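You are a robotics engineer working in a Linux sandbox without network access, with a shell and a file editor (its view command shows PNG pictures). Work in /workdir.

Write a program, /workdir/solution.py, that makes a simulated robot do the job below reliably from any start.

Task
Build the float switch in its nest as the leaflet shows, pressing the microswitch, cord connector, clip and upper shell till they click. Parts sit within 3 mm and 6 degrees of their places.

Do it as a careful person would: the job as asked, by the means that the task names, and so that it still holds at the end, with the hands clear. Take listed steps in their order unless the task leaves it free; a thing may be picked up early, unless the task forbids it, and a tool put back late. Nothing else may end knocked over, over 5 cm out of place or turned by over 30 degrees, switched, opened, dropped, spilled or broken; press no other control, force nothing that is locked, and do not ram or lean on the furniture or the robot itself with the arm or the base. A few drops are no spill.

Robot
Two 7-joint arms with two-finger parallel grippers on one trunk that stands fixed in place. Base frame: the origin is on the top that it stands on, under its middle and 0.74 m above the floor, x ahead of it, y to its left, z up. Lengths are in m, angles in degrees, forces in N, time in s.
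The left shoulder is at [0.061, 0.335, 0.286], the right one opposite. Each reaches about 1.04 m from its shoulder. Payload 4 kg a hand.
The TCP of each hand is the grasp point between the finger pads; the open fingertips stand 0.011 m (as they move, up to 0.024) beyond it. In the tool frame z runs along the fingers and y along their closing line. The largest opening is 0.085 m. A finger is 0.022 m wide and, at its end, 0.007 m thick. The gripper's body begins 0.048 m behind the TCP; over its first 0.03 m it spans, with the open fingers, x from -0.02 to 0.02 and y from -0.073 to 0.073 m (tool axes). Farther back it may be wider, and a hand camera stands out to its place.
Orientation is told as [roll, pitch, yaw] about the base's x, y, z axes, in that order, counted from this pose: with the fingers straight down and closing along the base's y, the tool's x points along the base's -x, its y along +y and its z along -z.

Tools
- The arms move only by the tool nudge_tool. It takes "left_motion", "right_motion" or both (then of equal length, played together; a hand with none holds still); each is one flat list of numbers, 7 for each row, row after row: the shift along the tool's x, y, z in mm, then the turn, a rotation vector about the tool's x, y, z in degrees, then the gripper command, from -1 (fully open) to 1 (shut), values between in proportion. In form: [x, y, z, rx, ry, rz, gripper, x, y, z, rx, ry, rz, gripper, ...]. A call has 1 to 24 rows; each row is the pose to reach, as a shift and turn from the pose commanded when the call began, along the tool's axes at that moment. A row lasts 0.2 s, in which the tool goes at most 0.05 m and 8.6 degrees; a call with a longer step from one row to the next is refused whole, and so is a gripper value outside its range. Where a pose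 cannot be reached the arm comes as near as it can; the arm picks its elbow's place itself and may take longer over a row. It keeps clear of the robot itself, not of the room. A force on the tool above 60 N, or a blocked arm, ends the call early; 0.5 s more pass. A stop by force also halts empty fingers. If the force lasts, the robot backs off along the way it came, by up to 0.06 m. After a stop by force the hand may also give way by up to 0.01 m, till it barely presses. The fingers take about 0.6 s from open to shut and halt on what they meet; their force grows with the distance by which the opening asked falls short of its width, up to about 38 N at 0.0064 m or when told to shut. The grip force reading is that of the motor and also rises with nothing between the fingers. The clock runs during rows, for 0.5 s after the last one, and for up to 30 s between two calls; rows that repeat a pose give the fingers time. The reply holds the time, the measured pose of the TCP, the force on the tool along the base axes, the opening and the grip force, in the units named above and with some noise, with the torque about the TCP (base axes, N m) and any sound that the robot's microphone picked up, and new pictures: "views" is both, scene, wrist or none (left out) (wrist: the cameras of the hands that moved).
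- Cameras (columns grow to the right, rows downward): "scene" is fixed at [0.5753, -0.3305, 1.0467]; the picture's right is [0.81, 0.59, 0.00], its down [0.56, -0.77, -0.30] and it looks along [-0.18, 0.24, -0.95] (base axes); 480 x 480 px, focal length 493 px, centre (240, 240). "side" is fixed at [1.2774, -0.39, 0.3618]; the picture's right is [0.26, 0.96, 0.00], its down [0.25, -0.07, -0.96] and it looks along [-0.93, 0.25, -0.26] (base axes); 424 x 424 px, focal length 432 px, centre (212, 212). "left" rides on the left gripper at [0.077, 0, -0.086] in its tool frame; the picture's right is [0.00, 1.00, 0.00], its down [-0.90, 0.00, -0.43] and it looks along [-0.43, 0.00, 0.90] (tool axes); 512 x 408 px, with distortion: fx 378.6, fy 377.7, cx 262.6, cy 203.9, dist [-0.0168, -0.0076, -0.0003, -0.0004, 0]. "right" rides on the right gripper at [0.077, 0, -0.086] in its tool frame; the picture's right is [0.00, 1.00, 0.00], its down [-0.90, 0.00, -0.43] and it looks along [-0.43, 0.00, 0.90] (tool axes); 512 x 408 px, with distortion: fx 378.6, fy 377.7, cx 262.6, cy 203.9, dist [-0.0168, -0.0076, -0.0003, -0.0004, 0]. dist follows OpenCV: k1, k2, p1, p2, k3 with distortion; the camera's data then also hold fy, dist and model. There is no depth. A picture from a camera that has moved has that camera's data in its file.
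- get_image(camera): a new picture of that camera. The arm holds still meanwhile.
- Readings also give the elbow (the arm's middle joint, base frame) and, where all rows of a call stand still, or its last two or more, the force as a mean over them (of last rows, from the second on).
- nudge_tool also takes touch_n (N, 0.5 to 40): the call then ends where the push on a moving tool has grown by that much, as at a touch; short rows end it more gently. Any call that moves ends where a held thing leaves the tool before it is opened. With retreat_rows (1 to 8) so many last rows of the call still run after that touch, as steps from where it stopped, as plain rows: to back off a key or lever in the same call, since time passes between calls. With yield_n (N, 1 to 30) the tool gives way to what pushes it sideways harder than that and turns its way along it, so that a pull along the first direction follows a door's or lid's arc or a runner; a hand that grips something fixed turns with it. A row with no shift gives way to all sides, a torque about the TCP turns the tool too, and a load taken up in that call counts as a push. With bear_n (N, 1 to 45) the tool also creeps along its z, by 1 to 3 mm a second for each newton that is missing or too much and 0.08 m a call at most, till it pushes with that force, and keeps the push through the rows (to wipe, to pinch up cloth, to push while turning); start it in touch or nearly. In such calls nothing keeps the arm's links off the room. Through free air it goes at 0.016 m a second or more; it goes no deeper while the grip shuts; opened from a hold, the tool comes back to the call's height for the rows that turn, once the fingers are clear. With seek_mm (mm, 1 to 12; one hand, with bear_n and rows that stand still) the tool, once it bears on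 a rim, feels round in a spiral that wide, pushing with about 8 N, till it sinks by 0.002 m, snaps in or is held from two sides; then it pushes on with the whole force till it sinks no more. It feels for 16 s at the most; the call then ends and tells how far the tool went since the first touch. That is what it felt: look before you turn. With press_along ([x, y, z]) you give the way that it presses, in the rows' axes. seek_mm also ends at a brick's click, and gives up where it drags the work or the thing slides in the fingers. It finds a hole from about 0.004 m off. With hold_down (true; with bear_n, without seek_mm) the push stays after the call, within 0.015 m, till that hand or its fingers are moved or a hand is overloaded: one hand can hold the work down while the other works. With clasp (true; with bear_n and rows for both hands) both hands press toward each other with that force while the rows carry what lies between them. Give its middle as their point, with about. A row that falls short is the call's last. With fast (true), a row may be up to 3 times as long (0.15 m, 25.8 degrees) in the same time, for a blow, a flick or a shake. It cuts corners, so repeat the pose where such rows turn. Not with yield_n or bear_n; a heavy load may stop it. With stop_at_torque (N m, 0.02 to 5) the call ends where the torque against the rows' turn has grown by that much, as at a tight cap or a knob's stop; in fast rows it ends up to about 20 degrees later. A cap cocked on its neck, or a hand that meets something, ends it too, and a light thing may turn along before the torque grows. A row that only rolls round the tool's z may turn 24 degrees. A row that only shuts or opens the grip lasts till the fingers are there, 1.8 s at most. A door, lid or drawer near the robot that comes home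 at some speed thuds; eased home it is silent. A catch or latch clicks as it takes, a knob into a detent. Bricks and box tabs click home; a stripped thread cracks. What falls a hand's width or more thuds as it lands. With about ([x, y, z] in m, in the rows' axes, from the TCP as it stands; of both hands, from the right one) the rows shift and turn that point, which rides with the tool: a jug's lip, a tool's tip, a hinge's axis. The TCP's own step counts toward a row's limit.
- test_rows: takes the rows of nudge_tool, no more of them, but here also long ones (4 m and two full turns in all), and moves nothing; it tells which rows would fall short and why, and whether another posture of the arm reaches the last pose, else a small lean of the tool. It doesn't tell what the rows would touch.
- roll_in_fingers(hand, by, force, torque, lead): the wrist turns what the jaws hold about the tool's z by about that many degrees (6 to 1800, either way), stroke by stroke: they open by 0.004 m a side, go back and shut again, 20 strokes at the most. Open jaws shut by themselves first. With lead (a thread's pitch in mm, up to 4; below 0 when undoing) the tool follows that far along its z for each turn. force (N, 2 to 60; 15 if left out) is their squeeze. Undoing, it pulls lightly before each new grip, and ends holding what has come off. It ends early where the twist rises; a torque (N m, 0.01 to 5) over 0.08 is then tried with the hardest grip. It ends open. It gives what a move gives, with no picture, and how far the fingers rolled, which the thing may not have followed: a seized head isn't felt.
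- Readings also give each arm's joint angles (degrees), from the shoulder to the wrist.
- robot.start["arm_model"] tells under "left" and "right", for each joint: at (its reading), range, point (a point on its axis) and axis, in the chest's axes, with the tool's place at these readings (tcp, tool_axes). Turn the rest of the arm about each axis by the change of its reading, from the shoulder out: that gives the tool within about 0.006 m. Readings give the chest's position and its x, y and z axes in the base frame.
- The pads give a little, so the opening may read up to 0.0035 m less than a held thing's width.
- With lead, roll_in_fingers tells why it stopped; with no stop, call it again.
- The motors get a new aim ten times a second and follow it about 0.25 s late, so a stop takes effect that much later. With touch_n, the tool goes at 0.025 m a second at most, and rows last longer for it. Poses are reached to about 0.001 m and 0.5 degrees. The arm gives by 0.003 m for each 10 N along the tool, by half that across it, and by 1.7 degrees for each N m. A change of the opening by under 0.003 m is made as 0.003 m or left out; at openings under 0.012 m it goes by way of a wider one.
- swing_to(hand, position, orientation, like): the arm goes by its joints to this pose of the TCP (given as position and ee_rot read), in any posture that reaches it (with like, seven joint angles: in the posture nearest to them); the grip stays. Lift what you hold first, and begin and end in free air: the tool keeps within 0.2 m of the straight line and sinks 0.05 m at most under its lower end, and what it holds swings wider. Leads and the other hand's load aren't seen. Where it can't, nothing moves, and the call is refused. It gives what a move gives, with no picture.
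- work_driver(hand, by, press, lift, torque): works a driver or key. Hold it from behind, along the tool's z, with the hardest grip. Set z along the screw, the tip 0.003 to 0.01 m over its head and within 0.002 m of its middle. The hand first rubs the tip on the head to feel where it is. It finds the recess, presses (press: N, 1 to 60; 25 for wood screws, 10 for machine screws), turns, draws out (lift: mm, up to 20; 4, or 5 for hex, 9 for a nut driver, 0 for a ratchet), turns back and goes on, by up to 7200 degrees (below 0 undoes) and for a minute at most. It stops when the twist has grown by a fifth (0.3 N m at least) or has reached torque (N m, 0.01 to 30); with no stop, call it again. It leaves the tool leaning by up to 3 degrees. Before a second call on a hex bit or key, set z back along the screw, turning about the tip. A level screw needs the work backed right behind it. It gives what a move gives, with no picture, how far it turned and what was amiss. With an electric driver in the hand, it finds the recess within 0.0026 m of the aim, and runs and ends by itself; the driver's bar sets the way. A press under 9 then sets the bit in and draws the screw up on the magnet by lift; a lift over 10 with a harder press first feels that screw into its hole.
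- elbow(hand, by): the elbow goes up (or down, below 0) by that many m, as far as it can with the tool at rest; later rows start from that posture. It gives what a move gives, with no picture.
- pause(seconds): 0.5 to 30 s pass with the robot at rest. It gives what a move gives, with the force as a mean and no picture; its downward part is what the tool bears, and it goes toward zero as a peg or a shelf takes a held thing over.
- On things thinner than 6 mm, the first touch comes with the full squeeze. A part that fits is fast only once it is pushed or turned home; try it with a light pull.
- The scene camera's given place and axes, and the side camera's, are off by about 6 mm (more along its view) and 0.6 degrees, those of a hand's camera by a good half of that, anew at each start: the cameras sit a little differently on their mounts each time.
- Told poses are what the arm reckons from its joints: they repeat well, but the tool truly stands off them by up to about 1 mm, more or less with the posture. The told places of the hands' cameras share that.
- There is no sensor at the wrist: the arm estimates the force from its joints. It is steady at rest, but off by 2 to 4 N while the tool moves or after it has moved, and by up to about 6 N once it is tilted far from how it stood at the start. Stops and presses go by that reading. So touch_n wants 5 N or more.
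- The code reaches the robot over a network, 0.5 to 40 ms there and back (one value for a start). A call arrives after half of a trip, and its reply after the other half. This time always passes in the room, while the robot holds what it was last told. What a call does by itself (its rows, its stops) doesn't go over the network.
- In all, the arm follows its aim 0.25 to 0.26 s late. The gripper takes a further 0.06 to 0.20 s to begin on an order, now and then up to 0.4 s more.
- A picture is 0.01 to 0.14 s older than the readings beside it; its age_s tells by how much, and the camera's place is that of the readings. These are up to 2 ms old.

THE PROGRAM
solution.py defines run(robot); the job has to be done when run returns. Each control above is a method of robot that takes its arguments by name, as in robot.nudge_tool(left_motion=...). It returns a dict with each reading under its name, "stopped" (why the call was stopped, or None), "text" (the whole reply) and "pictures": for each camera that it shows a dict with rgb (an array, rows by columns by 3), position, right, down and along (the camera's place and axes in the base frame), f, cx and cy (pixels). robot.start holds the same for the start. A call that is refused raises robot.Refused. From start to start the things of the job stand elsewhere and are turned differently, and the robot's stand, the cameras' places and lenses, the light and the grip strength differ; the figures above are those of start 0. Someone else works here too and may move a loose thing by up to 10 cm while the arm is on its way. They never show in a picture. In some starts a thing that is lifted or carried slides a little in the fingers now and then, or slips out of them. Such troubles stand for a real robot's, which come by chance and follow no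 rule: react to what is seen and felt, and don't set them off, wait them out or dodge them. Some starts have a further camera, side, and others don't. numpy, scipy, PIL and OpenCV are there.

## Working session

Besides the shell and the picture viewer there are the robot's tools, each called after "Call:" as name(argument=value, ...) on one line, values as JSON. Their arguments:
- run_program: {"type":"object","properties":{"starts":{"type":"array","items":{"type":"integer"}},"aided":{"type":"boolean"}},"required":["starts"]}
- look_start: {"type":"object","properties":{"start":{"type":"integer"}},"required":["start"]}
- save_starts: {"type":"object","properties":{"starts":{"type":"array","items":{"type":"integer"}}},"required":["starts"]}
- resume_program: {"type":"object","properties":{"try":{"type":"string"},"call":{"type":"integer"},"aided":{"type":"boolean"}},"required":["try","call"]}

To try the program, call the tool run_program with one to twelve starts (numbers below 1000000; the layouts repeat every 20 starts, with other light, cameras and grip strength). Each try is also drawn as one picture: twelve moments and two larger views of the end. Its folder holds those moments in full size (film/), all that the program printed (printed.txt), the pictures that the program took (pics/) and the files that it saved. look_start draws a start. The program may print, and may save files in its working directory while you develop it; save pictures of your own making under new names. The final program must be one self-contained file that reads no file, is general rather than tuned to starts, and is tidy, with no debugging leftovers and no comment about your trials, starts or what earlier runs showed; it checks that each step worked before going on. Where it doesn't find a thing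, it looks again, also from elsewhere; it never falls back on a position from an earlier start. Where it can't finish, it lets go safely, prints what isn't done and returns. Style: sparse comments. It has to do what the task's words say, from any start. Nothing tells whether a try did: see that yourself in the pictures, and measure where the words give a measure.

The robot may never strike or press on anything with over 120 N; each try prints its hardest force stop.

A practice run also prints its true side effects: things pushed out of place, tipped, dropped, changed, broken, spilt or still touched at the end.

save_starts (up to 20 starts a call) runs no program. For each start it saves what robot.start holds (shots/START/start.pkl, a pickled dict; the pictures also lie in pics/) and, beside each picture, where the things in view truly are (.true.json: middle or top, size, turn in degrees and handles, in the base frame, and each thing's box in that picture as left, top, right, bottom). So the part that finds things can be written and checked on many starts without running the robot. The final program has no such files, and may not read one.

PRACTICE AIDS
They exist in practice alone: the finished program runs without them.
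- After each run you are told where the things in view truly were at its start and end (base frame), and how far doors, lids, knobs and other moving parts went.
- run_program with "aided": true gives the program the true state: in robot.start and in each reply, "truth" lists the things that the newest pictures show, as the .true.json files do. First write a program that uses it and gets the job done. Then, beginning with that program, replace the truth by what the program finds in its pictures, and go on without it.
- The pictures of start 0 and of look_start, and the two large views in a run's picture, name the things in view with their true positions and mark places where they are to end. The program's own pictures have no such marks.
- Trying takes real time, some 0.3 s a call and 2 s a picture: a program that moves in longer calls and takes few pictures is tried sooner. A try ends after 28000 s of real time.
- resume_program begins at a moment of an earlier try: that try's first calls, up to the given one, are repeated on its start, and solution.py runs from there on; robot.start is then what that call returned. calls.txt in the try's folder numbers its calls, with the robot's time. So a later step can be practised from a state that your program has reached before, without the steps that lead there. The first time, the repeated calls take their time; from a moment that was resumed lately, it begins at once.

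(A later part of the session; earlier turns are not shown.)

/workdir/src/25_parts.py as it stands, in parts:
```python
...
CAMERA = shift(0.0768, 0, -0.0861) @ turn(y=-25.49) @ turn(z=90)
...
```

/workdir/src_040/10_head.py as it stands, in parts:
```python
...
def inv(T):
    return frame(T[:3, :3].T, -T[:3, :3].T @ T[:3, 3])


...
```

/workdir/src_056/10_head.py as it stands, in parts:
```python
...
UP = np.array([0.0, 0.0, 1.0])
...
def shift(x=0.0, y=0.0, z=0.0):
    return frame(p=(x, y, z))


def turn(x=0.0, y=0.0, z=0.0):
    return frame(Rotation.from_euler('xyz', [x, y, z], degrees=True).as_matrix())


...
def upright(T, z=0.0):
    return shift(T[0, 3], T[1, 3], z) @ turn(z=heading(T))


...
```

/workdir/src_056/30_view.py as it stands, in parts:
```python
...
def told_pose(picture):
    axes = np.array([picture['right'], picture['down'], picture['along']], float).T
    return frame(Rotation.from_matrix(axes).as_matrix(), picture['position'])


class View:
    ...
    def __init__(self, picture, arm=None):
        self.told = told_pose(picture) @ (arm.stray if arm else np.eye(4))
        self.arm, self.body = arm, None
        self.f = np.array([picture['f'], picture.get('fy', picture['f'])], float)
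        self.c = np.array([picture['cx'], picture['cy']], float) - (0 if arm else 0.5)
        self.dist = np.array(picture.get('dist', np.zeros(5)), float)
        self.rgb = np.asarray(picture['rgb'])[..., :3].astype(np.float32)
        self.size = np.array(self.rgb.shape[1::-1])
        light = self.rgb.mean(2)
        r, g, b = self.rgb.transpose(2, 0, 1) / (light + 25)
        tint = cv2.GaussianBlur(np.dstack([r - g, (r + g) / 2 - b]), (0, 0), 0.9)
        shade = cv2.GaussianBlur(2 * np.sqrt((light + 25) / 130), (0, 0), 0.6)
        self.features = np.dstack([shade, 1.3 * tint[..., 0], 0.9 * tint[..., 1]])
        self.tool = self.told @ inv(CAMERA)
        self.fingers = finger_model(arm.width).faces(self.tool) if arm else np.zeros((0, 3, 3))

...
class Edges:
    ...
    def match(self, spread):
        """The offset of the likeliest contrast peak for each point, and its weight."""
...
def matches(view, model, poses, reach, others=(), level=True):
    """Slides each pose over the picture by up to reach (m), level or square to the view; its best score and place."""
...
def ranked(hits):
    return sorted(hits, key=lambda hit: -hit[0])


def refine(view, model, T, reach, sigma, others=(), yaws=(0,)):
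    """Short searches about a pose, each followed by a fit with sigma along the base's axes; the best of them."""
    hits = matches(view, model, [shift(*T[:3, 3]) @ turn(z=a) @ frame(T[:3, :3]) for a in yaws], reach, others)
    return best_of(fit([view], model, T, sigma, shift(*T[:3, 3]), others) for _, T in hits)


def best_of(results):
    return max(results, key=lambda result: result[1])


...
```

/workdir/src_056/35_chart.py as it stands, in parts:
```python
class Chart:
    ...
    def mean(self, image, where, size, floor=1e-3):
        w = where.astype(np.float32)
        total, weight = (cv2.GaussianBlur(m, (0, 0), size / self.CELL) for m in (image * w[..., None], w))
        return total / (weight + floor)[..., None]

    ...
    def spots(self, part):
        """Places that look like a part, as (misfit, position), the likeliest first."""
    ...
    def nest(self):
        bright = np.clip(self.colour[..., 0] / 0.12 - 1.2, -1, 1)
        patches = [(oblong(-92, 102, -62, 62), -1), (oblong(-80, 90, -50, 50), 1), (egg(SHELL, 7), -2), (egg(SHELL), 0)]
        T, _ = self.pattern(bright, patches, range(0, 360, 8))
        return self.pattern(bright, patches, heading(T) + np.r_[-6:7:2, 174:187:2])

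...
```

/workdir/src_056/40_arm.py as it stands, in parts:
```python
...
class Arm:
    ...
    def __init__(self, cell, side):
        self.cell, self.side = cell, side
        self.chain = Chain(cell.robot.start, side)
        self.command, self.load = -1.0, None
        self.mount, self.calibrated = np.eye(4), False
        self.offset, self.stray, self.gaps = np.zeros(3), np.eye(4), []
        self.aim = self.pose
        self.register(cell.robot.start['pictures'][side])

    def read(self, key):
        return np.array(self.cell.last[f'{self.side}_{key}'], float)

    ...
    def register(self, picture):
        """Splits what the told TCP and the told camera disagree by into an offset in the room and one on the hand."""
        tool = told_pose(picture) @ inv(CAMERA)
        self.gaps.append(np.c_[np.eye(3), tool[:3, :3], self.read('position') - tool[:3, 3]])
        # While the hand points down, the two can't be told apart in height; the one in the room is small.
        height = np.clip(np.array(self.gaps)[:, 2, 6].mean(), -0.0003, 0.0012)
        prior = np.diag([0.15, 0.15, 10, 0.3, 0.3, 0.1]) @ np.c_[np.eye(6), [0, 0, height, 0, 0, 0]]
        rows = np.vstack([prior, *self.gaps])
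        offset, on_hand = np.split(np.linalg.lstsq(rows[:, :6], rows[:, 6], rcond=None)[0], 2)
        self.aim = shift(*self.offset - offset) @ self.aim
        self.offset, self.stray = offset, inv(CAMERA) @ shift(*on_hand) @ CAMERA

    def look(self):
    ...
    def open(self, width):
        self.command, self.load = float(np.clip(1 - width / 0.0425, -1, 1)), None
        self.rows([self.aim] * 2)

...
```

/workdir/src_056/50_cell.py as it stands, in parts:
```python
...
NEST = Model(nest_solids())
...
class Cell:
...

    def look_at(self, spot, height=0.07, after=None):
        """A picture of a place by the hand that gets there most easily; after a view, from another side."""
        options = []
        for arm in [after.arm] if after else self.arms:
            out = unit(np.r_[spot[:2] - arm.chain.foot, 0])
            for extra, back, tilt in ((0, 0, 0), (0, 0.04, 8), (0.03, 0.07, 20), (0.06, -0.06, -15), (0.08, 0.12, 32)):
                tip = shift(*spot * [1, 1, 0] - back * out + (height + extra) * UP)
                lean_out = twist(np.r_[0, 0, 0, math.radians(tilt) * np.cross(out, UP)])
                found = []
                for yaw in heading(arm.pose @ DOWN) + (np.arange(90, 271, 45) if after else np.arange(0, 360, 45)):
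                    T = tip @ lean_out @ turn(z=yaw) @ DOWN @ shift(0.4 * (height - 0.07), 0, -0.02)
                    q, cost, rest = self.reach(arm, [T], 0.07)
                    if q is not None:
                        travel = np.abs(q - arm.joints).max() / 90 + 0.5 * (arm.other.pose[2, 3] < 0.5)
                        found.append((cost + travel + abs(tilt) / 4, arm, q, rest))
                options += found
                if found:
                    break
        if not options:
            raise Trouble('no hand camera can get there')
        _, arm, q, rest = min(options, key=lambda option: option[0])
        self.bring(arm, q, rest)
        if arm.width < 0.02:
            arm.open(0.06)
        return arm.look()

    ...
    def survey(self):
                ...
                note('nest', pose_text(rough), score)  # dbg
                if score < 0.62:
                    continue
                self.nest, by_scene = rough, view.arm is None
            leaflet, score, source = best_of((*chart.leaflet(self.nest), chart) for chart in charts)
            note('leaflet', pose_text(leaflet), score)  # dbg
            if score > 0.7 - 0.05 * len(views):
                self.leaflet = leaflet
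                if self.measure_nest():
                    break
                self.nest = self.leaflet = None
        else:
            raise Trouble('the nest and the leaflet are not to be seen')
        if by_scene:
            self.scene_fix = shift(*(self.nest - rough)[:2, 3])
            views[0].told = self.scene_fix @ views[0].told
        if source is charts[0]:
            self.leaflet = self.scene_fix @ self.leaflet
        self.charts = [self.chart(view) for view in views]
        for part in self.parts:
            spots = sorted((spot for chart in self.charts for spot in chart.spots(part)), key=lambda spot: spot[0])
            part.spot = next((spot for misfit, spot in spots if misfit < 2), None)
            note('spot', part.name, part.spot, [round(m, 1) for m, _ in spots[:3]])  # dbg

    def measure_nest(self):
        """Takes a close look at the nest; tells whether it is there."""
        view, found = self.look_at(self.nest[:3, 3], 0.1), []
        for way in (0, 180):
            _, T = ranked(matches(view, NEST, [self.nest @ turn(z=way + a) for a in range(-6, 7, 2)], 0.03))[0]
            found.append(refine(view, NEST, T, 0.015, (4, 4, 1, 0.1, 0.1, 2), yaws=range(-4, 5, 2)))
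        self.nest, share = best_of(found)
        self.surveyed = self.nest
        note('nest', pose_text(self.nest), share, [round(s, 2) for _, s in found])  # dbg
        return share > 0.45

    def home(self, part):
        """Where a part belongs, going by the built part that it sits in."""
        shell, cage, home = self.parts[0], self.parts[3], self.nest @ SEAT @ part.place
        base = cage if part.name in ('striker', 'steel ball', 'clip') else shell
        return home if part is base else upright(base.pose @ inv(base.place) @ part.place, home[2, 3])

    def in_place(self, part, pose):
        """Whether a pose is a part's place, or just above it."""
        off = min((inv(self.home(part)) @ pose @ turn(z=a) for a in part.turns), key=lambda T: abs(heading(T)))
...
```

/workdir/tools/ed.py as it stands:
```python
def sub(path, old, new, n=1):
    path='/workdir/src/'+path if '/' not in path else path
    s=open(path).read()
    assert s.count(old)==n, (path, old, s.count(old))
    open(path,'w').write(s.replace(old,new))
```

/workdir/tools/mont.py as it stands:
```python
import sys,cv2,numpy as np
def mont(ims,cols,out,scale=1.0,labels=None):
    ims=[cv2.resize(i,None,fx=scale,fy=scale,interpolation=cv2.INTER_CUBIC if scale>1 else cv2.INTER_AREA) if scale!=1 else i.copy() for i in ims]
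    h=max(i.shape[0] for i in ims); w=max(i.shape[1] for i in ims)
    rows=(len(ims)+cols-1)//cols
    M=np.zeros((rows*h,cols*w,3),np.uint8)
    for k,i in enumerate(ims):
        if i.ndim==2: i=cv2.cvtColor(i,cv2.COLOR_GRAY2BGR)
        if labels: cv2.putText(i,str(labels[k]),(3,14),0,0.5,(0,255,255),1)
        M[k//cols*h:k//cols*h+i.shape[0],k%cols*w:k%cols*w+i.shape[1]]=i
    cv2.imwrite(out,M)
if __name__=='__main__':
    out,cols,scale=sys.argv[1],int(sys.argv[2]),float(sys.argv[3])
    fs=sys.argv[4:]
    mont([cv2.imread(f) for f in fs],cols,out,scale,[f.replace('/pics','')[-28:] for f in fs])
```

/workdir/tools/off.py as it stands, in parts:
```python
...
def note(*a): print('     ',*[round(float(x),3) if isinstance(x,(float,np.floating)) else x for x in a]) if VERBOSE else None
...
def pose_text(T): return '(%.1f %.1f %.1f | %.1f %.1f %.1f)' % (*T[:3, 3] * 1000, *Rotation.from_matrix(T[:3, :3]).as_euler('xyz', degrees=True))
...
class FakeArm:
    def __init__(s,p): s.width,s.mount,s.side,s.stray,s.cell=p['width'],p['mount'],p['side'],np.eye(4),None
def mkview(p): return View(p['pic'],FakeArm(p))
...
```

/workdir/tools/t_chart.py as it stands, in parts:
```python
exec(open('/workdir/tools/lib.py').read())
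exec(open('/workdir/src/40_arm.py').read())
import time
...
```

```bash
cd /workdir && python3 - <<'E'
exec(open('tools/ed.py').read())
sub('src/40_arm.py',"""        self.offset, self.stray, self.gaps = np.zeros(3), np.eye(4), []
""","""        self.offset, self.stray, self.gaps, self.lift = np.zeros(3), np.eye(4), [], 0.0
""")
sub('src/40_arm.py',"""        self.aim = shift(*self.offset - offset) @ self.aim
        self.offset, self.stray = offset, inv(CAMERA) @ shift(*on_hand) @ CAMERA
""","""        offset = offset - self.lift * UP
        self.aim = shift(*self.offset - offset) @ self.aim
        self.offset, self.stray = offset, inv(CAMERA) @ shift(*on_hand) @ CAMERA

    def correct(self, by):
        \"\"\"From now on the hand is taken to stand higher by so much.\"\"\"
        self.lift, self.offset, self.aim = self.lift + by, self.offset - by * UP, shift(z=by) @ self.aim
""")
sub('src/30_view.py',"""        self.told = told_pose(picture) @ (arm.stray if arm else np.eye(4))
""","""        self.told = shift(z=arm.lift) @ told_pose(picture) @ arm.stray if arm else told_pose(picture)
""")
sub('src/50_cell.py',"""    def look_at(self, spot, height=0.07, after=None):
        \"\"\"A picture of a place by the hand that gets there most easily; after a view, from another side.\"\"\"
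        options = []
        for arm in [after.arm] if after else self.arms:
""","""    def look_at(self, spot, height=0.07, after=None, arms=None):
        \"\"\"A picture of a place by the hand that gets there most easily; after a view, from another side.\"\"\"
        options = []
        for arm in [after.arm] if after else arms or self.arms:
""")
sub('src/50_cell.py',"""                if self.measure_nest():
                    break
""","""                if first := self.measure_nest(self.arms):
                    break
""")
sub('src/50_cell.py',"""            note('spot', part.name, part.spot, [round(m, 1) for m, _ in spots[:3]])  # dbg

    def measure_nest(self):
        \"\"\"Takes a close look at the nest; tells whether it is there.\"\"\"
        view, found = self.look_at(self.nest[:3, 3], 0.1), []
        for way in (0, 180):
            _, T = ranked(matches(view, NEST, [self.nest @ turn(z=way + a) for a in range(-6, 7, 2)], 0.03))[0]
            found.append(refine(view, NEST, T, 0.015, (4, 4, 1, 0.1, 0.1, 2), yaws=range(-4, 5, 2)))
        self.nest, share = best_of(found)
        self.surveyed = self.nest
        note('nest', pose_text(self.nest), share, [round(s, 2) for _, s in found])  # dbg
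        return share > 0.45
""","""            note('spot', part.name, part.spot, [round(m, 1) for m, _ in spots[:3]])  # dbg
        with contextlib.suppress(Trouble):
            self.measure_nest([first.other])

    def measure_nest(self, arms):
        \"\"\"Takes a close look at the nest; gives the arm that saw it, or None.

        The nest stands on the bench, so its height in the picture is that arm's own error.
        \"\"\"
        view, found = self.look_at(self.nest[:3, 3], 0.1, arms=arms), []
        for way in (0, 180):
            _, T = ranked(matches(view, NEST, [self.nest @ turn(z=way + a) for a in range(-6, 7, 2)], 0.03))[0]
            found.append(refine(view, NEST, T, 0.015, (4, 4, 2, 0.1, 0.1, 2), yaws=range(-4, 5, 2)))
        T, share = best_of(found)
        note('nest', pose_text(T), share, [round(s, 2) for _, s in found], view.arm.side)  # dbg
        if share < 0.45:
            return None
        self.nest = self.surveyed = upright(T)
        view.arm.correct(-T[2, 3])
        return view.arm
""")
E
grep -n "FakeArm" tools/*.py | head; python3 tools/build.py; awk 'length>120 && !/# dbg/' src/*.py
python3 - <<'E'
import glob,re
import numpy as np
# first nest measurement vs later updates by the same arm
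out=[]
for d in sorted(glob.glob('/workdir/runs/0[3-6]*')):
    try: L=open(d+'/notes.txt').read().splitlines()
    except: continue
    if '>>>>> LIVE' in L: continue
    z=None;zs={'left':[],'right':[]};side=None;first=None
    for l in L:
        a=re.match(r'mount (\w+) ',l)
        if a: side=a[1]
        a=re.match(r'nest \((\S+) (\S+) (\S+) \|[^)]*\) (\S+) \[',l)
        if a: z=float(a[3]); first=(side,z,float(a[4]))
        a=re.match(r'grasp .* (left|right) width',l)
        if a: side=a[1]
        a=re.match(r'nest moved \((\S+) (\S+) (\S+) \|[^)]*\) (\S+)',l)
        if a and z is not None:
            if float(a[4])>0.45: z+=float(a[3])
            zs[side].append(z)
    if first and zs[first[0]]: out.append((first[1]-np.median(zs[first[0]]),first,d.split('/')[-1]))
e=np.array([o[0] for o in out]); print(len(e),e.mean().round(2),e.std().round(2))
for o in sorted(out,key=lambda o:-abs(o[0]))[:10]: print(round(o[0],1),o[1:])
E
```

```text
tools/fingerfit.py:16:    arm=FakeArm(); arm.mount=G['mount'].copy()
tools/lib.py:6:class FakeArm:
tools/off.py:37:class FakeArm:
tools/off.py:39:def mkview(p): return View(p['pic'],FakeArm(p))
tools/pfit.py:4:    o=log[i][2]; a=FakeArm(o.get(side+'_width') or [l[2][side+'_width'] for l in log[:i] if side+'_width' in l[2]][-1]); a.mount=mount
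tools/refit.py:3:F=load(); arm=FakeArm(); arm.mount=F['mount0'].copy()
tools/t_empty.py:9:        a=FakeArm(d); a.stray=d['stray']; v=View(d['pic'],a)
1991 lines
124 0.04 0.22
-0.8 (('left', -0.2, 0.754), '040_start100')
0.6 (('left', 0.2, 0.759), '039_start80')
0.5 (('left', 0.5, 0.831), '030_start39')
0.5 (('left', 0.3, 0.822), '036_start48')
0.5 (('left', 0.5, 0.66), '046_start138')
-0.5 (('left', -0.4, 0.758), '056_start139')
-0.5 (('left', -0.1, 0.808), '041_start108')
0.5 (('left', 0.7, 0.605), '038_start72')
0.4 (('left', 0.5, 0.69), '043_start123')
0.4 (('right', 0.0, 0.755), '056_start144')
```

```bash
cd /workdir && sed -i "s/def __init__(s,p): s.width,s.mount,s.side,s.stray,s.cell=p\['width'\],p\['mount'\],p\['side'\],np.eye(4),None/def __init__(s,p): s.width,s.mount,s.side,s.stray,s.cell,s.lift=p['width'],p['mount'],p['side'],np.eye(4),None,0.0/" tools/off.py; ls runs/057_start159 runs/057_start159/pics | grep -v json | tail -50; cat runs/057_start159/printed.txt; tail -75 runs/057_start159/calls.txt | cut -c1-150
```

```text
115_right.png
118_right.png
120_right.png
124_right.png
127_right.png
142_right.png
147_left.png
149_left.png
153_left.png
155_left.png
157_left.png
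159_left.png
163_left.png
166_left.png
168_left.png
171_left.png
174_left.png
177_left.png
179_left.png
181_left.png
183_left.png
187_left.png
190_left.png
192_left.png
194_left.png
196_left.png
200_left.png
202_left.png
204_left.png
206_left.png
209_left.png
213_left.png
215_left.png
218_left.png
220_left.png
224_left.png
226_left.png
228_left.png
230_left.png
233_left.png
237_left.png
249_left.png
254_right.png
256_right.png
260_right.png
262_right.png
265_right.png
267_right.png
271_right.png
274_right.png
The float switch is built.
176 256.9 s nudge_tool
177 256.9 s get_image
178 258.4 s nudge_tool
179 262.3 s nudge_tool
180 262.3 s get_image
181 263.6 s nudge_tool
182 264.8 s nudge_tool
183 264.8 s get_image
184 268.0 s swing_to
185 268.1 s get_image
186 272.7 s swing_to
187 274.0 s nudge_tool
188 274.1 s get_image
189 277.1 s nudge_tool
190 277.1 s get_image
191 279.6 s nudge_tool
192 280.9 s nudge_tool
193 280.9 s get_image
194 282.4 s nudge_tool
195 282.4 s get_image
196 286.0 s swing_to
197 286.1 s get_image
198 288.8 s nudge_tool
199 288.8 s get_image
200 290.6 s nudge_tool
201 293.8 s nudge_tool
202 293.8 s get_image
203 295.7 s nudge_tool
204 296.8 s nudge_tool
205 296.9 s get_image
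206 298.6 s nudge_tool
207 300.1 s nudge_tool
208 303.3 s nudge_tool
209 304.6 s nudge_tool
210 305.7 s nudge_tool
211 306.9 s nudge_tool
212 308.6 s nudge_tool
213 309.8 s nudge_tool
214 311.3 s nudge_tool
215 313.9 s swing_to
216 314.0 s get_image
217 316.9 s swing_to
218 319.3 s swing_to
219 323.4 s swing_to
220 324.6 s nudge_tool
221 324.6 s get_image
222 327.7 s nudge_tool
223 327.7 s get_image
224 331.1 s nudge_tool
225 332.8 s nudge_tool
226 332.8 s get_image
227 334.5 s nudge_tool
228 334.5 s get_image
229 347.9 s swing_to
230 347.9 s get_image
231 351.1 s nudge_tool
232 351.2 s get_image
233 353.1 s nudge_tool
234 358.4 s nudge_tool
235 359.8 s nudge_tool
236 359.8 s get_image
237 362.0 s nudge_tool
238 363.1 s nudge_tool
239 363.2 s get_image
240 365.3 s nudge_tool
241 367.2 s nudge_tool
242 370.6 s nudge_tool
243 372.3 s nudge_tool
244 373.5 s nudge_tool
245 374.6 s nudge_tool
246 375.7 s nudge_tool
247 377.7 s nudge_tool
248 378.8 s nudge_tool
249 380.4 s nudge_tool
250 384.7 s swing_to
```

```bash
cd /workdir && python3 - <<'E'
import cv2,numpy as np
ims=[]
for n in (190,192,194,196,200,202,204,206,209,213,215,218,220,224,226,228):
    im=cv2.imread('runs/057_start159/pics/%d_left.png'%n)
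    im=im[100:408,100:412].copy()
    cv2.putText(im,str(n),(5,25),0,0.8,(0,255,255),2); ims.append(im)
cv2.imwrite('view/a.png',np.vstack([np.hstack(ims[i:i+4]) for i in range(0,16,4)]))
E
```

```text
(no output)
```

View /workdir/view/a.png

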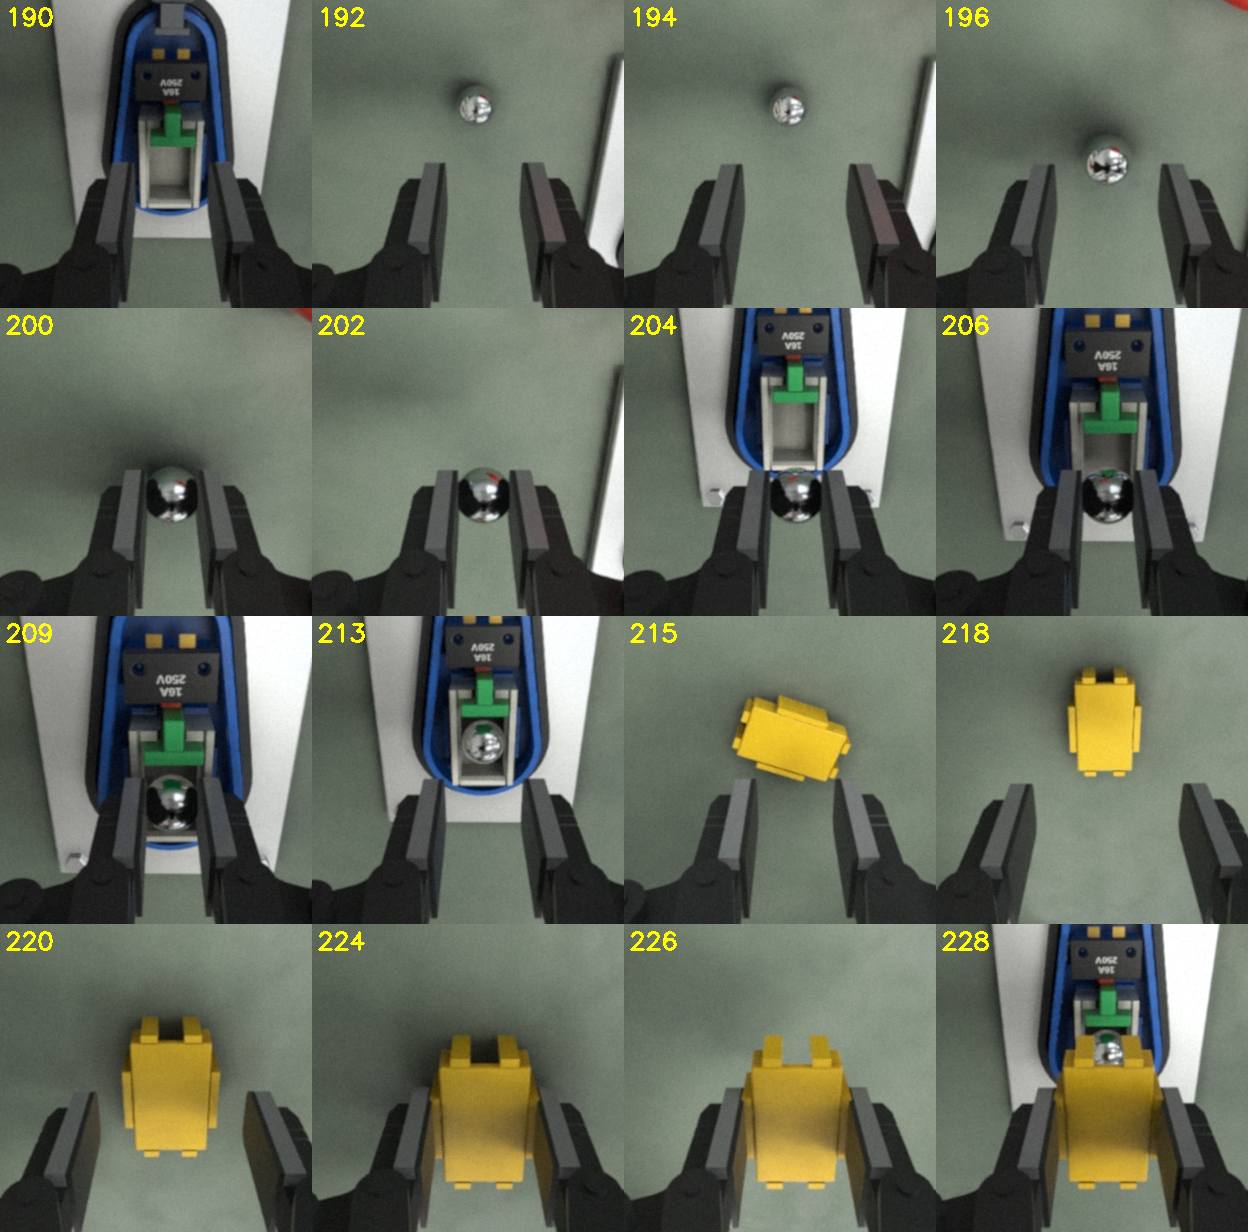

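Call:
run_program(starts=[157,161,162,163,164,165,166,167,168,169,170,171])

```text
start 157: the program ran to its end; ended at 587 s after 331 calls; force stops 0; side effects: none; picture: runs/064_start157/film.png
truly, at the start (base frame, m): lower shell middle [0.237, -0.215, 0.009], turned -153.0 degrees; ball cage middle [0.228, -0.037, 0.008], turned 174.0 degrees; striker middle [0.246, 0.037, 0.01], turned 39.0 degrees; steel ball middle [0.603, -0.134, 0.01], turned -58.0 degrees; microswitch middle [0.188, 0.02, 0.005], turned 32.0 degrees; cord connector middle [0.335, -0.267, 0.008], turned -166.0 degrees; cage clip middle [0.464, -0.175, 0.008], turned -143.0 degrees; upper shell middle [0.488, 0.031, 0.014], turned -61.0 degrees; leaflet middle [0.425, 0.257, 0.133], turned -8.0 degrees
truly, at the end (base frame, m): lower shell middle [0.402, -0.1, 0.017], turned 0.0 degrees; ball cage middle [0.385, -0.1, 0.02], turned 0.0 degrees; striker middle [0.406, -0.1, 0.025], turned 1.0 degrees; steel ball middle [0.38, -0.1, 0.024], turned -35.0 degrees; microswitch middle [0.425, -0.1, 0.023], turned 1.0 degrees; cord connector middle [0.46, -0.1, 0.022], turned 0.0 degrees; cage clip middle [0.385, -0.1, 0.032], turned 180.0 degrees; upper shell middle [0.402, -0.1, 0.032], turned 1.0 degrees
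Trouble: the lower shell is not as it was seen
Trouble: the ball cage slipped out of the fingers
The float switch is built.
END sim time 587.4 calls 331 real 528

start 161: the program ran to its end; ended at 504 s after 311 calls; force stops 0; side effects: none; picture: runs/064_start161/film.png
truly, at the start (base frame, m): lower shell middle [0.41, 0.081, 0.009], turned 147.0 degrees; ball cage middle [0.294, -0.182, 0.008], turned 87.0 degrees; striker middle [0.281, -0.077, 0.01], turned 38.0 degrees; steel ball middle [0.616, -0.081, 0.01], turned -126.0 degrees; microswitch middle [0.184, -0.176, 0.005], turned 151.0 degrees; cord connector middle [0.528, 0.001, 0.008], turned -111.0 degrees; cage clip middle [0.734, -0.087, 0.008], turned 59.0 degrees; upper shell middle [0.399, -0.247, 0.014], turned 166.0 degrees; leaflet middle [0.417, 0.258, 0.133], turned 3.0 degrees
truly, at the end (base frame, m): lower shell middle [0.452, -0.1, 0.017], turned 0.0 degrees; ball cage middle [0.435, -0.099, 0.02], turned 0.0 degrees; striker middle [0.457, -0.099, 0.025], turned 0.0 degrees; steel ball middle [0.432, -0.099, 0.024], turned -125.0 degrees; microswitch middle [0.474, -0.1, 0.023], turned 0.0 degrees; cord connector middle [0.51, -0.1, 0.022], turned 0.0 degrees; cage clip middle [0.435, -0.099, 0.032], turned 0.0 degrees; upper shell middle [0.452, -0.1, 0.032], turned 0.0 degrees
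Trouble: the striker is not as it was seen
The float switch is built.
END sim time 504.0 calls 311 real 486

start 162: the program ran to its end; ended at 356 s after 244 calls; force stops 0; side effects: none; picture: runs/064_start162/film.png
truly, at the start (base frame, m): lower shell middle [0.35, -0.112, 0.009], turned -92.0 degrees; ball cage middle [0.387, 0.142, 0.008], turned -87.0 degrees; striker middle [0.209, 0.006, 0.01], turned -44.0 degrees; steel ball middle [0.564, 0.045, 0.01], turned -83.0 degrees; microswitch middle [0.273, -0.054, 0.005], turned 0.0 degrees; cord connector middle [0.524, 0.041, 0.008], turned -58.0 degrees; cage clip middle [0.723, 0.064, 0.008], turned -30.0 degrees; upper shell middle [0.7, -0.053, 0.014], turned 21.0 degrees; leaflet middle [0.498, 0.31, 0.133], turned -5.0 degrees
truly, at the end (base frame, m): lower shell middle [0.502, -0.05, 0.017], turned 0.0 degrees; ball cage middle [0.485, -0.05, 0.02], turned -1.0 degrees; striker middle [0.507, -0.051, 0.025], turned 0.0 degrees; steel ball middle [0.481, -0.051, 0.024], turned -83.0 degrees; microswitch middle [0.524, -0.05, 0.023], turned 0.0 degrees; cord connector middle [0.56, -0.05, 0.022], turned 0.0 degrees; cage clip middle [0.485, -0.05, 0.032], turned -1.0 degrees; upper shell middle [0.502, -0.05, 0.032], turned 0.0 degrees
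The float switch is built.
END sim time 356.1 calls 244 real 333

start 163: the program ran to its end; ended at 374 s after 248 calls; force stops 0; side effects: none; picture: runs/064_start163/film.png
truly, at the start (base frame, m): lower shell middle [0.366, -0.175, 0.009], turned -130.0 degrees; ball cage middle [0.321, -0.013, 0.008], turned -74.0 degrees; striker middle [0.319, 0.104, 0.01], turned -34.0 degrees; steel ball middle [0.739, 0.13, 0.01], turned -36.0 degrees; microswitch middle [0.38, -0.06, 0.005], turned 35.0 degrees; cord connector middle [0.524, -0.183, 0.008], turned 56.0 degrees; cage clip middle [0.537, 0.112, 0.008], turned 80.0 degrees; upper shell middle [0.639, 0.064, 0.014], turned 91.0 degrees; leaflet middle [0.592, 0.299, 0.133], turned -4.0 degrees
truly, at the end (base frame, m): lower shell middle [0.502, -0.05, 0.017], turned 0.0 degrees; ball cage middle [0.484, -0.05, 0.02], turned 0.0 degrees; striker middle [0.506, -0.05, 0.025], turned 0.0 degrees; steel ball middle [0.481, -0.05, 0.024], turned -36.0 degrees; microswitch middle [0.524, -0.05, 0.023], turned 0.0 degrees; cord connector middle [0.56, -0.05, 0.022], turned -1.0 degrees; cage clip middle [0.484, -0.05, 0.032], turned 0.0 degrees; upper shell middle [0.502, -0.05, 0.032], turned 0.0 degrees
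The float switch is built.
END sim time 373.9 calls 248 real 344

start 164: the program ran to its end; ended at 456 s after 301 calls; force stops 0; side effects: none; picture: runs/064_start164/film.png
truly, at the start (base frame, m): lower shell middle [0.324, -0.122, 0.009], turned -131.0 degrees; ball cage middle [0.33, 0.086, 0.008], turned 59.0 degrees; striker middle [0.371, -0.033, 0.01], turned -122.0 degrees; steel ball middle [0.641, -0.205, 0.01], turned -66.0 degrees; microswitch middle [0.496, -0.166, 0.005], turned 162.0 degrees; cord connector middle [0.553, -0.14, 0.008], turned 41.0 degrees; cage clip middle [0.668, 0.073, 0.008], turned 80.0 degrees; upper shell middle [0.414, 0.084, 0.014], turned -93.0 degrees; leaflet middle [0.404, 0.276, 0.133], turned -6.0 degrees
truly, at the end (base frame, m): lower shell middle [0.502, -0.05, 0.017], turned 0.0 degrees; ball cage middle [0.485, -0.05, 0.02], turned 1.0 degrees; striker middle [0.507, -0.049, 0.025], turned 1.0 degrees; steel ball middle [0.48, -0.051, 0.024], turned -26.0 degrees; microswitch middle [0.524, -0.05, 0.023], turned 0.0 degrees; cord connector middle [0.56, -0.05, 0.022], turned 0.0 degrees; cage clip middle [0.485, -0.05, 0.032], turned 1.0 degrees; upper shell middle [0.502, -0.05, 0.032], turned 0.0 degrees
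The float switch is built.
END sim time 456.1 calls 301 real 451

start 165: the program ran to its end; ended at 538 s after 322 calls; force stops 0; side effects: none; picture: runs/064_start165/film.png
truly, at the start (base frame, m): lower shell middle [0.007, -0.187, 0.009], turned 12.0 degrees; ball cage middle [0.406, -0.356, 0.008], turned 54.0 degrees; striker middle [0.128, -0.214, 0.01], turned 89.0 degrees; steel ball middle [0.228, -0.368, 0.01], turned -153.0 degrees; microswitch middle [0.268, -0.092, 0.005], turned -126.0 degrees; cord connector middle [0.501, -0.311, 0.008], turned 19.0 degrees; cage clip middle [0.365, -0.154, 0.008], turned 108.0 degrees; upper shell middle [0.296, -0.534, 0.014], turned 110.0 degrees; leaflet middle [0.544, -0.04, 0.133], turned -53.0 degrees
truly, at the end (base frame, m): lower shell middle [0.284, -0.284, 0.017], turned -45.0 degrees; ball cage middle [0.272, -0.272, 0.02], turned -45.0 degrees; striker middle [0.287, -0.287, 0.025], turned -45.0 degrees; steel ball middle [0.269, -0.269, 0.024], turned 137.0 degrees; microswitch middle [0.3, -0.3, 0.023], turned -45.0 degrees; cord connector middle [0.325, -0.325, 0.022], turned -45.0 degrees; cage clip middle [0.272, -0.272, 0.032], turned 135.0 degrees; upper shell middle [0.284, -0.284, 0.032], turned -45.0 degrees
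Trouble: the striker is not as it was seen
The float switch is built.
END sim time 538.4 calls 322 real 461

start 166: the program ran to its end; ended at 699 s after 372 calls; force stops 0; side effects: none; picture: runs/064_start166/film.png
truly, at the start (base frame, m): lower shell middle [0.236, 0.009, 0.009], turned -178.0 degrees; ball cage middle [0.338, -0.026, 0.008], turned -172.0 degrees; striker middle [0.258, -0.158, 0.01], turned -166.0 degrees; steel ball middle [0.606, 0.062, 0.01], turned -115.0 degrees; microswitch middle [0.328, 0.138, 0.005], turned 106.0 degrees; cord connector middle [0.605, -0.143, 0.008], turned -152.0 degrees; cage clip middle [0.399, -0.219, 0.008], turned 163.0 degrees; upper shell middle [0.809, -0.122, 0.014], turned -49.0 degrees; leaflet middle [0.594, 0.275, 0.133], turned 19.0 degrees
truly, at the end (base frame, m): lower shell middle [0.502, -0.05, 0.017], turned 0.0 degrees; ball cage middle [0.485, -0.05, 0.02], turned -1.0 degrees; striker middle [0.507, -0.05, 0.025], turned -1.0 degrees; steel ball middle [0.48, -0.05, 0.024], turned -175.0 degrees; microswitch middle [0.524, -0.05, 0.023], turned 0.0 degrees; cord connector middle [0.56, -0.05, 0.022], turned 0.0 degrees; cage clip middle [0.485, -0.05, 0.032], turned 179.0 degrees; upper shell middle [0.502, -0.05, 0.032], turned 0.0 degrees
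Trouble: the microswitch is not as it was seen
Trouble: the steel ball slipped out of the fingers
Trouble: the clip is not as it was seen
The float switch is built.
END sim time 699.4 calls 372 real 607

start 167: the program ran to its end; ended at 522 s after 320 calls; force stops 0; side effects: none; picture: runs/064_start167/film.png
truly, at the start (base frame, m): lower shell middle [0.163, 0.049, 0.009], turned 22.0 degrees; ball cage middle [0.17, -0.044, 0.008], turned 35.0 degrees; striker middle [0.189, -0.11, 0.01], turned 60.0 degrees; steel ball middle [0.422, 0.036, 0.01], turned 54.0 degrees; microswitch middle [0.099, 0.134, 0.005], turned -166.0 degrees; cord connector middle [0.385, -0.237, 0.008], turned -70.0 degrees; cage clip middle [0.121, -0.172, 0.008], turned 24.0 degrees; upper shell middle [0.435, -0.084, 0.014], turned -114.0 degrees; leaflet middle [0.639, -0.073, 0.133], turned -87.0 degrees
truly, at the end (base frame, m): lower shell middle [0.3, -0.052, 0.017], turned -90.0 degrees; ball cage middle [0.299, -0.035, 0.02], turned -91.0 degrees; striker middle [0.299, -0.056, 0.025], turned -91.0 degrees; microswitch middle [0.3, -0.075, 0.023], turned -90.0 degrees; cord connector middle [0.3, -0.11, 0.022], turned -90.0 degrees; cage clip middle [0.299, -0.035, 0.032], turned 89.0 degrees; upper shell middle [0.3, -0.052, 0.032], turned -90.0 degrees
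Trouble: the microswitch is not as it was seen
The float switch is built.
END sim time 521.8 calls 320 real 474

start 168: the program ran to its end; ended at 387 s after 241 calls; force stops 0; side effects: none; picture: runs/064_start168/film.png
truly, at the start (base frame, m): lower shell middle [0.147, -0.121, 0.009], turned -99.0 degrees; ball cage middle [0.419, 0.028, 0.008], turned 77.0 degrees; striker middle [0.272, -0.134, 0.01], turned 108.0 degrees; steel ball middle [0.472, -0.055, 0.01], turned -112.0 degrees; microswitch middle [0.081, -0.164, 0.005], turned -112.0 degrees; cord connector middle [0.31, 0.033, 0.008], turned 69.0 degrees; cage clip middle [0.508, 0.067, 0.008], turned 62.0 degrees; upper shell middle [0.406, -0.206, 0.014], turned -16.0 degrees; leaflet middle [0.42, 0.278, 0.133], turned 11.0 degrees
truly, at the end (base frame, m): lower shell middle [0.302, -0.05, 0.017], turned 0.0 degrees; ball cage middle [0.284, -0.05, 0.02], turned 0.0 degrees; striker middle [0.306, -0.05, 0.025], turned -1.0 degrees; steel ball middle [0.281, -0.05, 0.024], turned -112.0 degrees; microswitch middle [0.324, -0.05, 0.023], turned 0.0 degrees; cord connector middle [0.36, -0.05, 0.022], turned 0.0 degrees; cage clip middle [0.284, -0.05, 0.032], turned 0.0 degrees; upper shell middle [0.302, -0.05, 0.032], turned 0.0 degrees
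The float switch is built.
END sim time 387.3 calls 241 real 341

start 169: the program ran to its end; ended at 627 s after 337 calls; force stops 0; side effects: none; picture: runs/064_start169/film.png
truly, at the start (base frame, m): lower shell middle [0.504, -0.241, 0.009], turned 126.0 degrees; ball cage middle [0.555, 0.078, 0.008], turned -6.0 degrees; striker middle [0.375, -0.085, 0.01], turned -69.0 degrees; steel ball middle [0.677, 0.06, 0.01], turned 129.0 degrees; microswitch middle [0.31, -0.132, 0.005], turned 109.0 degrees; cord connector middle [0.44, 0.091, 0.008], turned -137.0 degrees; cage clip middle [0.348, 0.07, 0.008], turned -179.0 degrees; upper shell middle [0.745, -0.131, 0.014], turned -144.0 degrees; leaflet middle [0.419, 0.281, 0.133], turned -3.0 degrees
truly, at the end (base frame, m): lower shell middle [0.502, -0.05, 0.017], turned 0.0 degrees; ball cage middle [0.485, -0.05, 0.02], turned 0.0 degrees; striker middle [0.507, -0.049, 0.025], turned 0.0 degrees; steel ball middle [0.481, -0.05, 0.024], turned 109.0 degrees; microswitch middle [0.525, -0.05, 0.023], turned 0.0 degrees; cord connector middle [0.56, -0.05, 0.022], turned 0.0 degrees; cage clip middle [0.485, -0.05, 0.032], turned -180.0 degrees; upper shell middle [0.502, -0.05, 0.032], turned 0.0 degrees
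Trouble: the ball cage slipped out of the fingers
Trouble: the ball cage is not as it was seen
The float switch is built.
END sim time 627.2 calls 337 real 583

start 170: the program ran to its end; ended at 414 s after 267 calls; force stops 0; side effects: none; picture: runs/064_start170/film.png
truly, at the start (base frame, m): lower shell middle [0.419, -0.272, 0.009], turned 52.0 degrees; ball cage middle [0.341, -0.119, 0.008], turned -131.0 degrees; striker middle [0.573, -0.243, 0.01], turned -49.0 degrees; steel ball middle [0.362, -0.034, 0.01], turned 143.0 degrees; microswitch middle [0.347, 0.017, 0.005], turned -108.0 degrees; cord connector middle [0.508, 0.103, 0.008], turned -127.0 degrees; cage clip middle [0.571, 0.132, 0.008], turned -149.0 degrees; upper shell middle [0.646, 0.026, 0.014], turned -164.0 degrees; leaflet middle [0.495, 0.282, 0.133], turned 2.0 degrees
truly, at the end (base frame, m): lower shell middle [0.452, -0.05, 0.017], turned 0.0 degrees; ball cage middle [0.434, -0.05, 0.02], turned 0.0 degrees; striker middle [0.456, -0.05, 0.025], turned 0.0 degrees; steel ball middle [0.431, -0.05, 0.024], turned 143.0 degrees; microswitch middle [0.474, -0.05, 0.023], turned 0.0 degrees; cord connector middle [0.51, -0.05, 0.022], turned 0.0 degrees; cage clip middle [0.434, -0.05, 0.032], turned 180.0 degrees; upper shell middle [0.452, -0.05, 0.032], turned 0.0 degrees
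Trouble: the upper shell is not as it was seen
The float switch is built.
END sim time 414.4 calls 267 real 378

start 171: the program ran to its end; ended at 434 s after 272 calls; force stops 0; side effects: none; picture: runs/064_start171/film.png
truly, at the start (base frame, m): lower shell middle [0.148, -0.037, 0.009], turned 17.0 degrees; ball cage middle [0.41, -0.188, 0.008], turned -98.0 degrees; striker middle [0.365, 0.165, 0.01], turned -84.0 degrees; steel ball middle [0.426, 0.037, 0.01], turned -87.0 degrees; microswitch middle [0.488, 0.064, 0.005], turned -58.0 degrees; cord connector middle [0.64, -0.213, 0.008], turned 23.0 degrees; cage clip middle [0.298, -0.176, 0.008], turned 52.0 degrees; upper shell middle [0.638, -0.002, 0.014], turned 47.0 degrees; leaflet middle [0.393, 0.312, 0.133], turned -6.0 degrees
truly, at the end (base frame, m): lower shell middle [0.402, -0.05, 0.017], turned 0.0 degrees; ball cage middle [0.384, -0.051, 0.02], turned 1.0 degrees; striker middle [0.406, -0.05, 0.025], turned 0.0 degrees; steel ball middle [0.381, -0.051, 0.024], turned -87.0 degrees; microswitch middle [0.424, -0.05, 0.023], turned 1.0 degrees; cord connector middle [0.46, -0.05, 0.022], turned 1.0 degrees; cage clip middle [0.384, -0.051, 0.032], turned 0.0 degrees; upper shell middle [0.402, -0.05, 0.032], turned 1.0 degrees
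The float switch is built.
END sim time 434.3 calls 272 real 399
```

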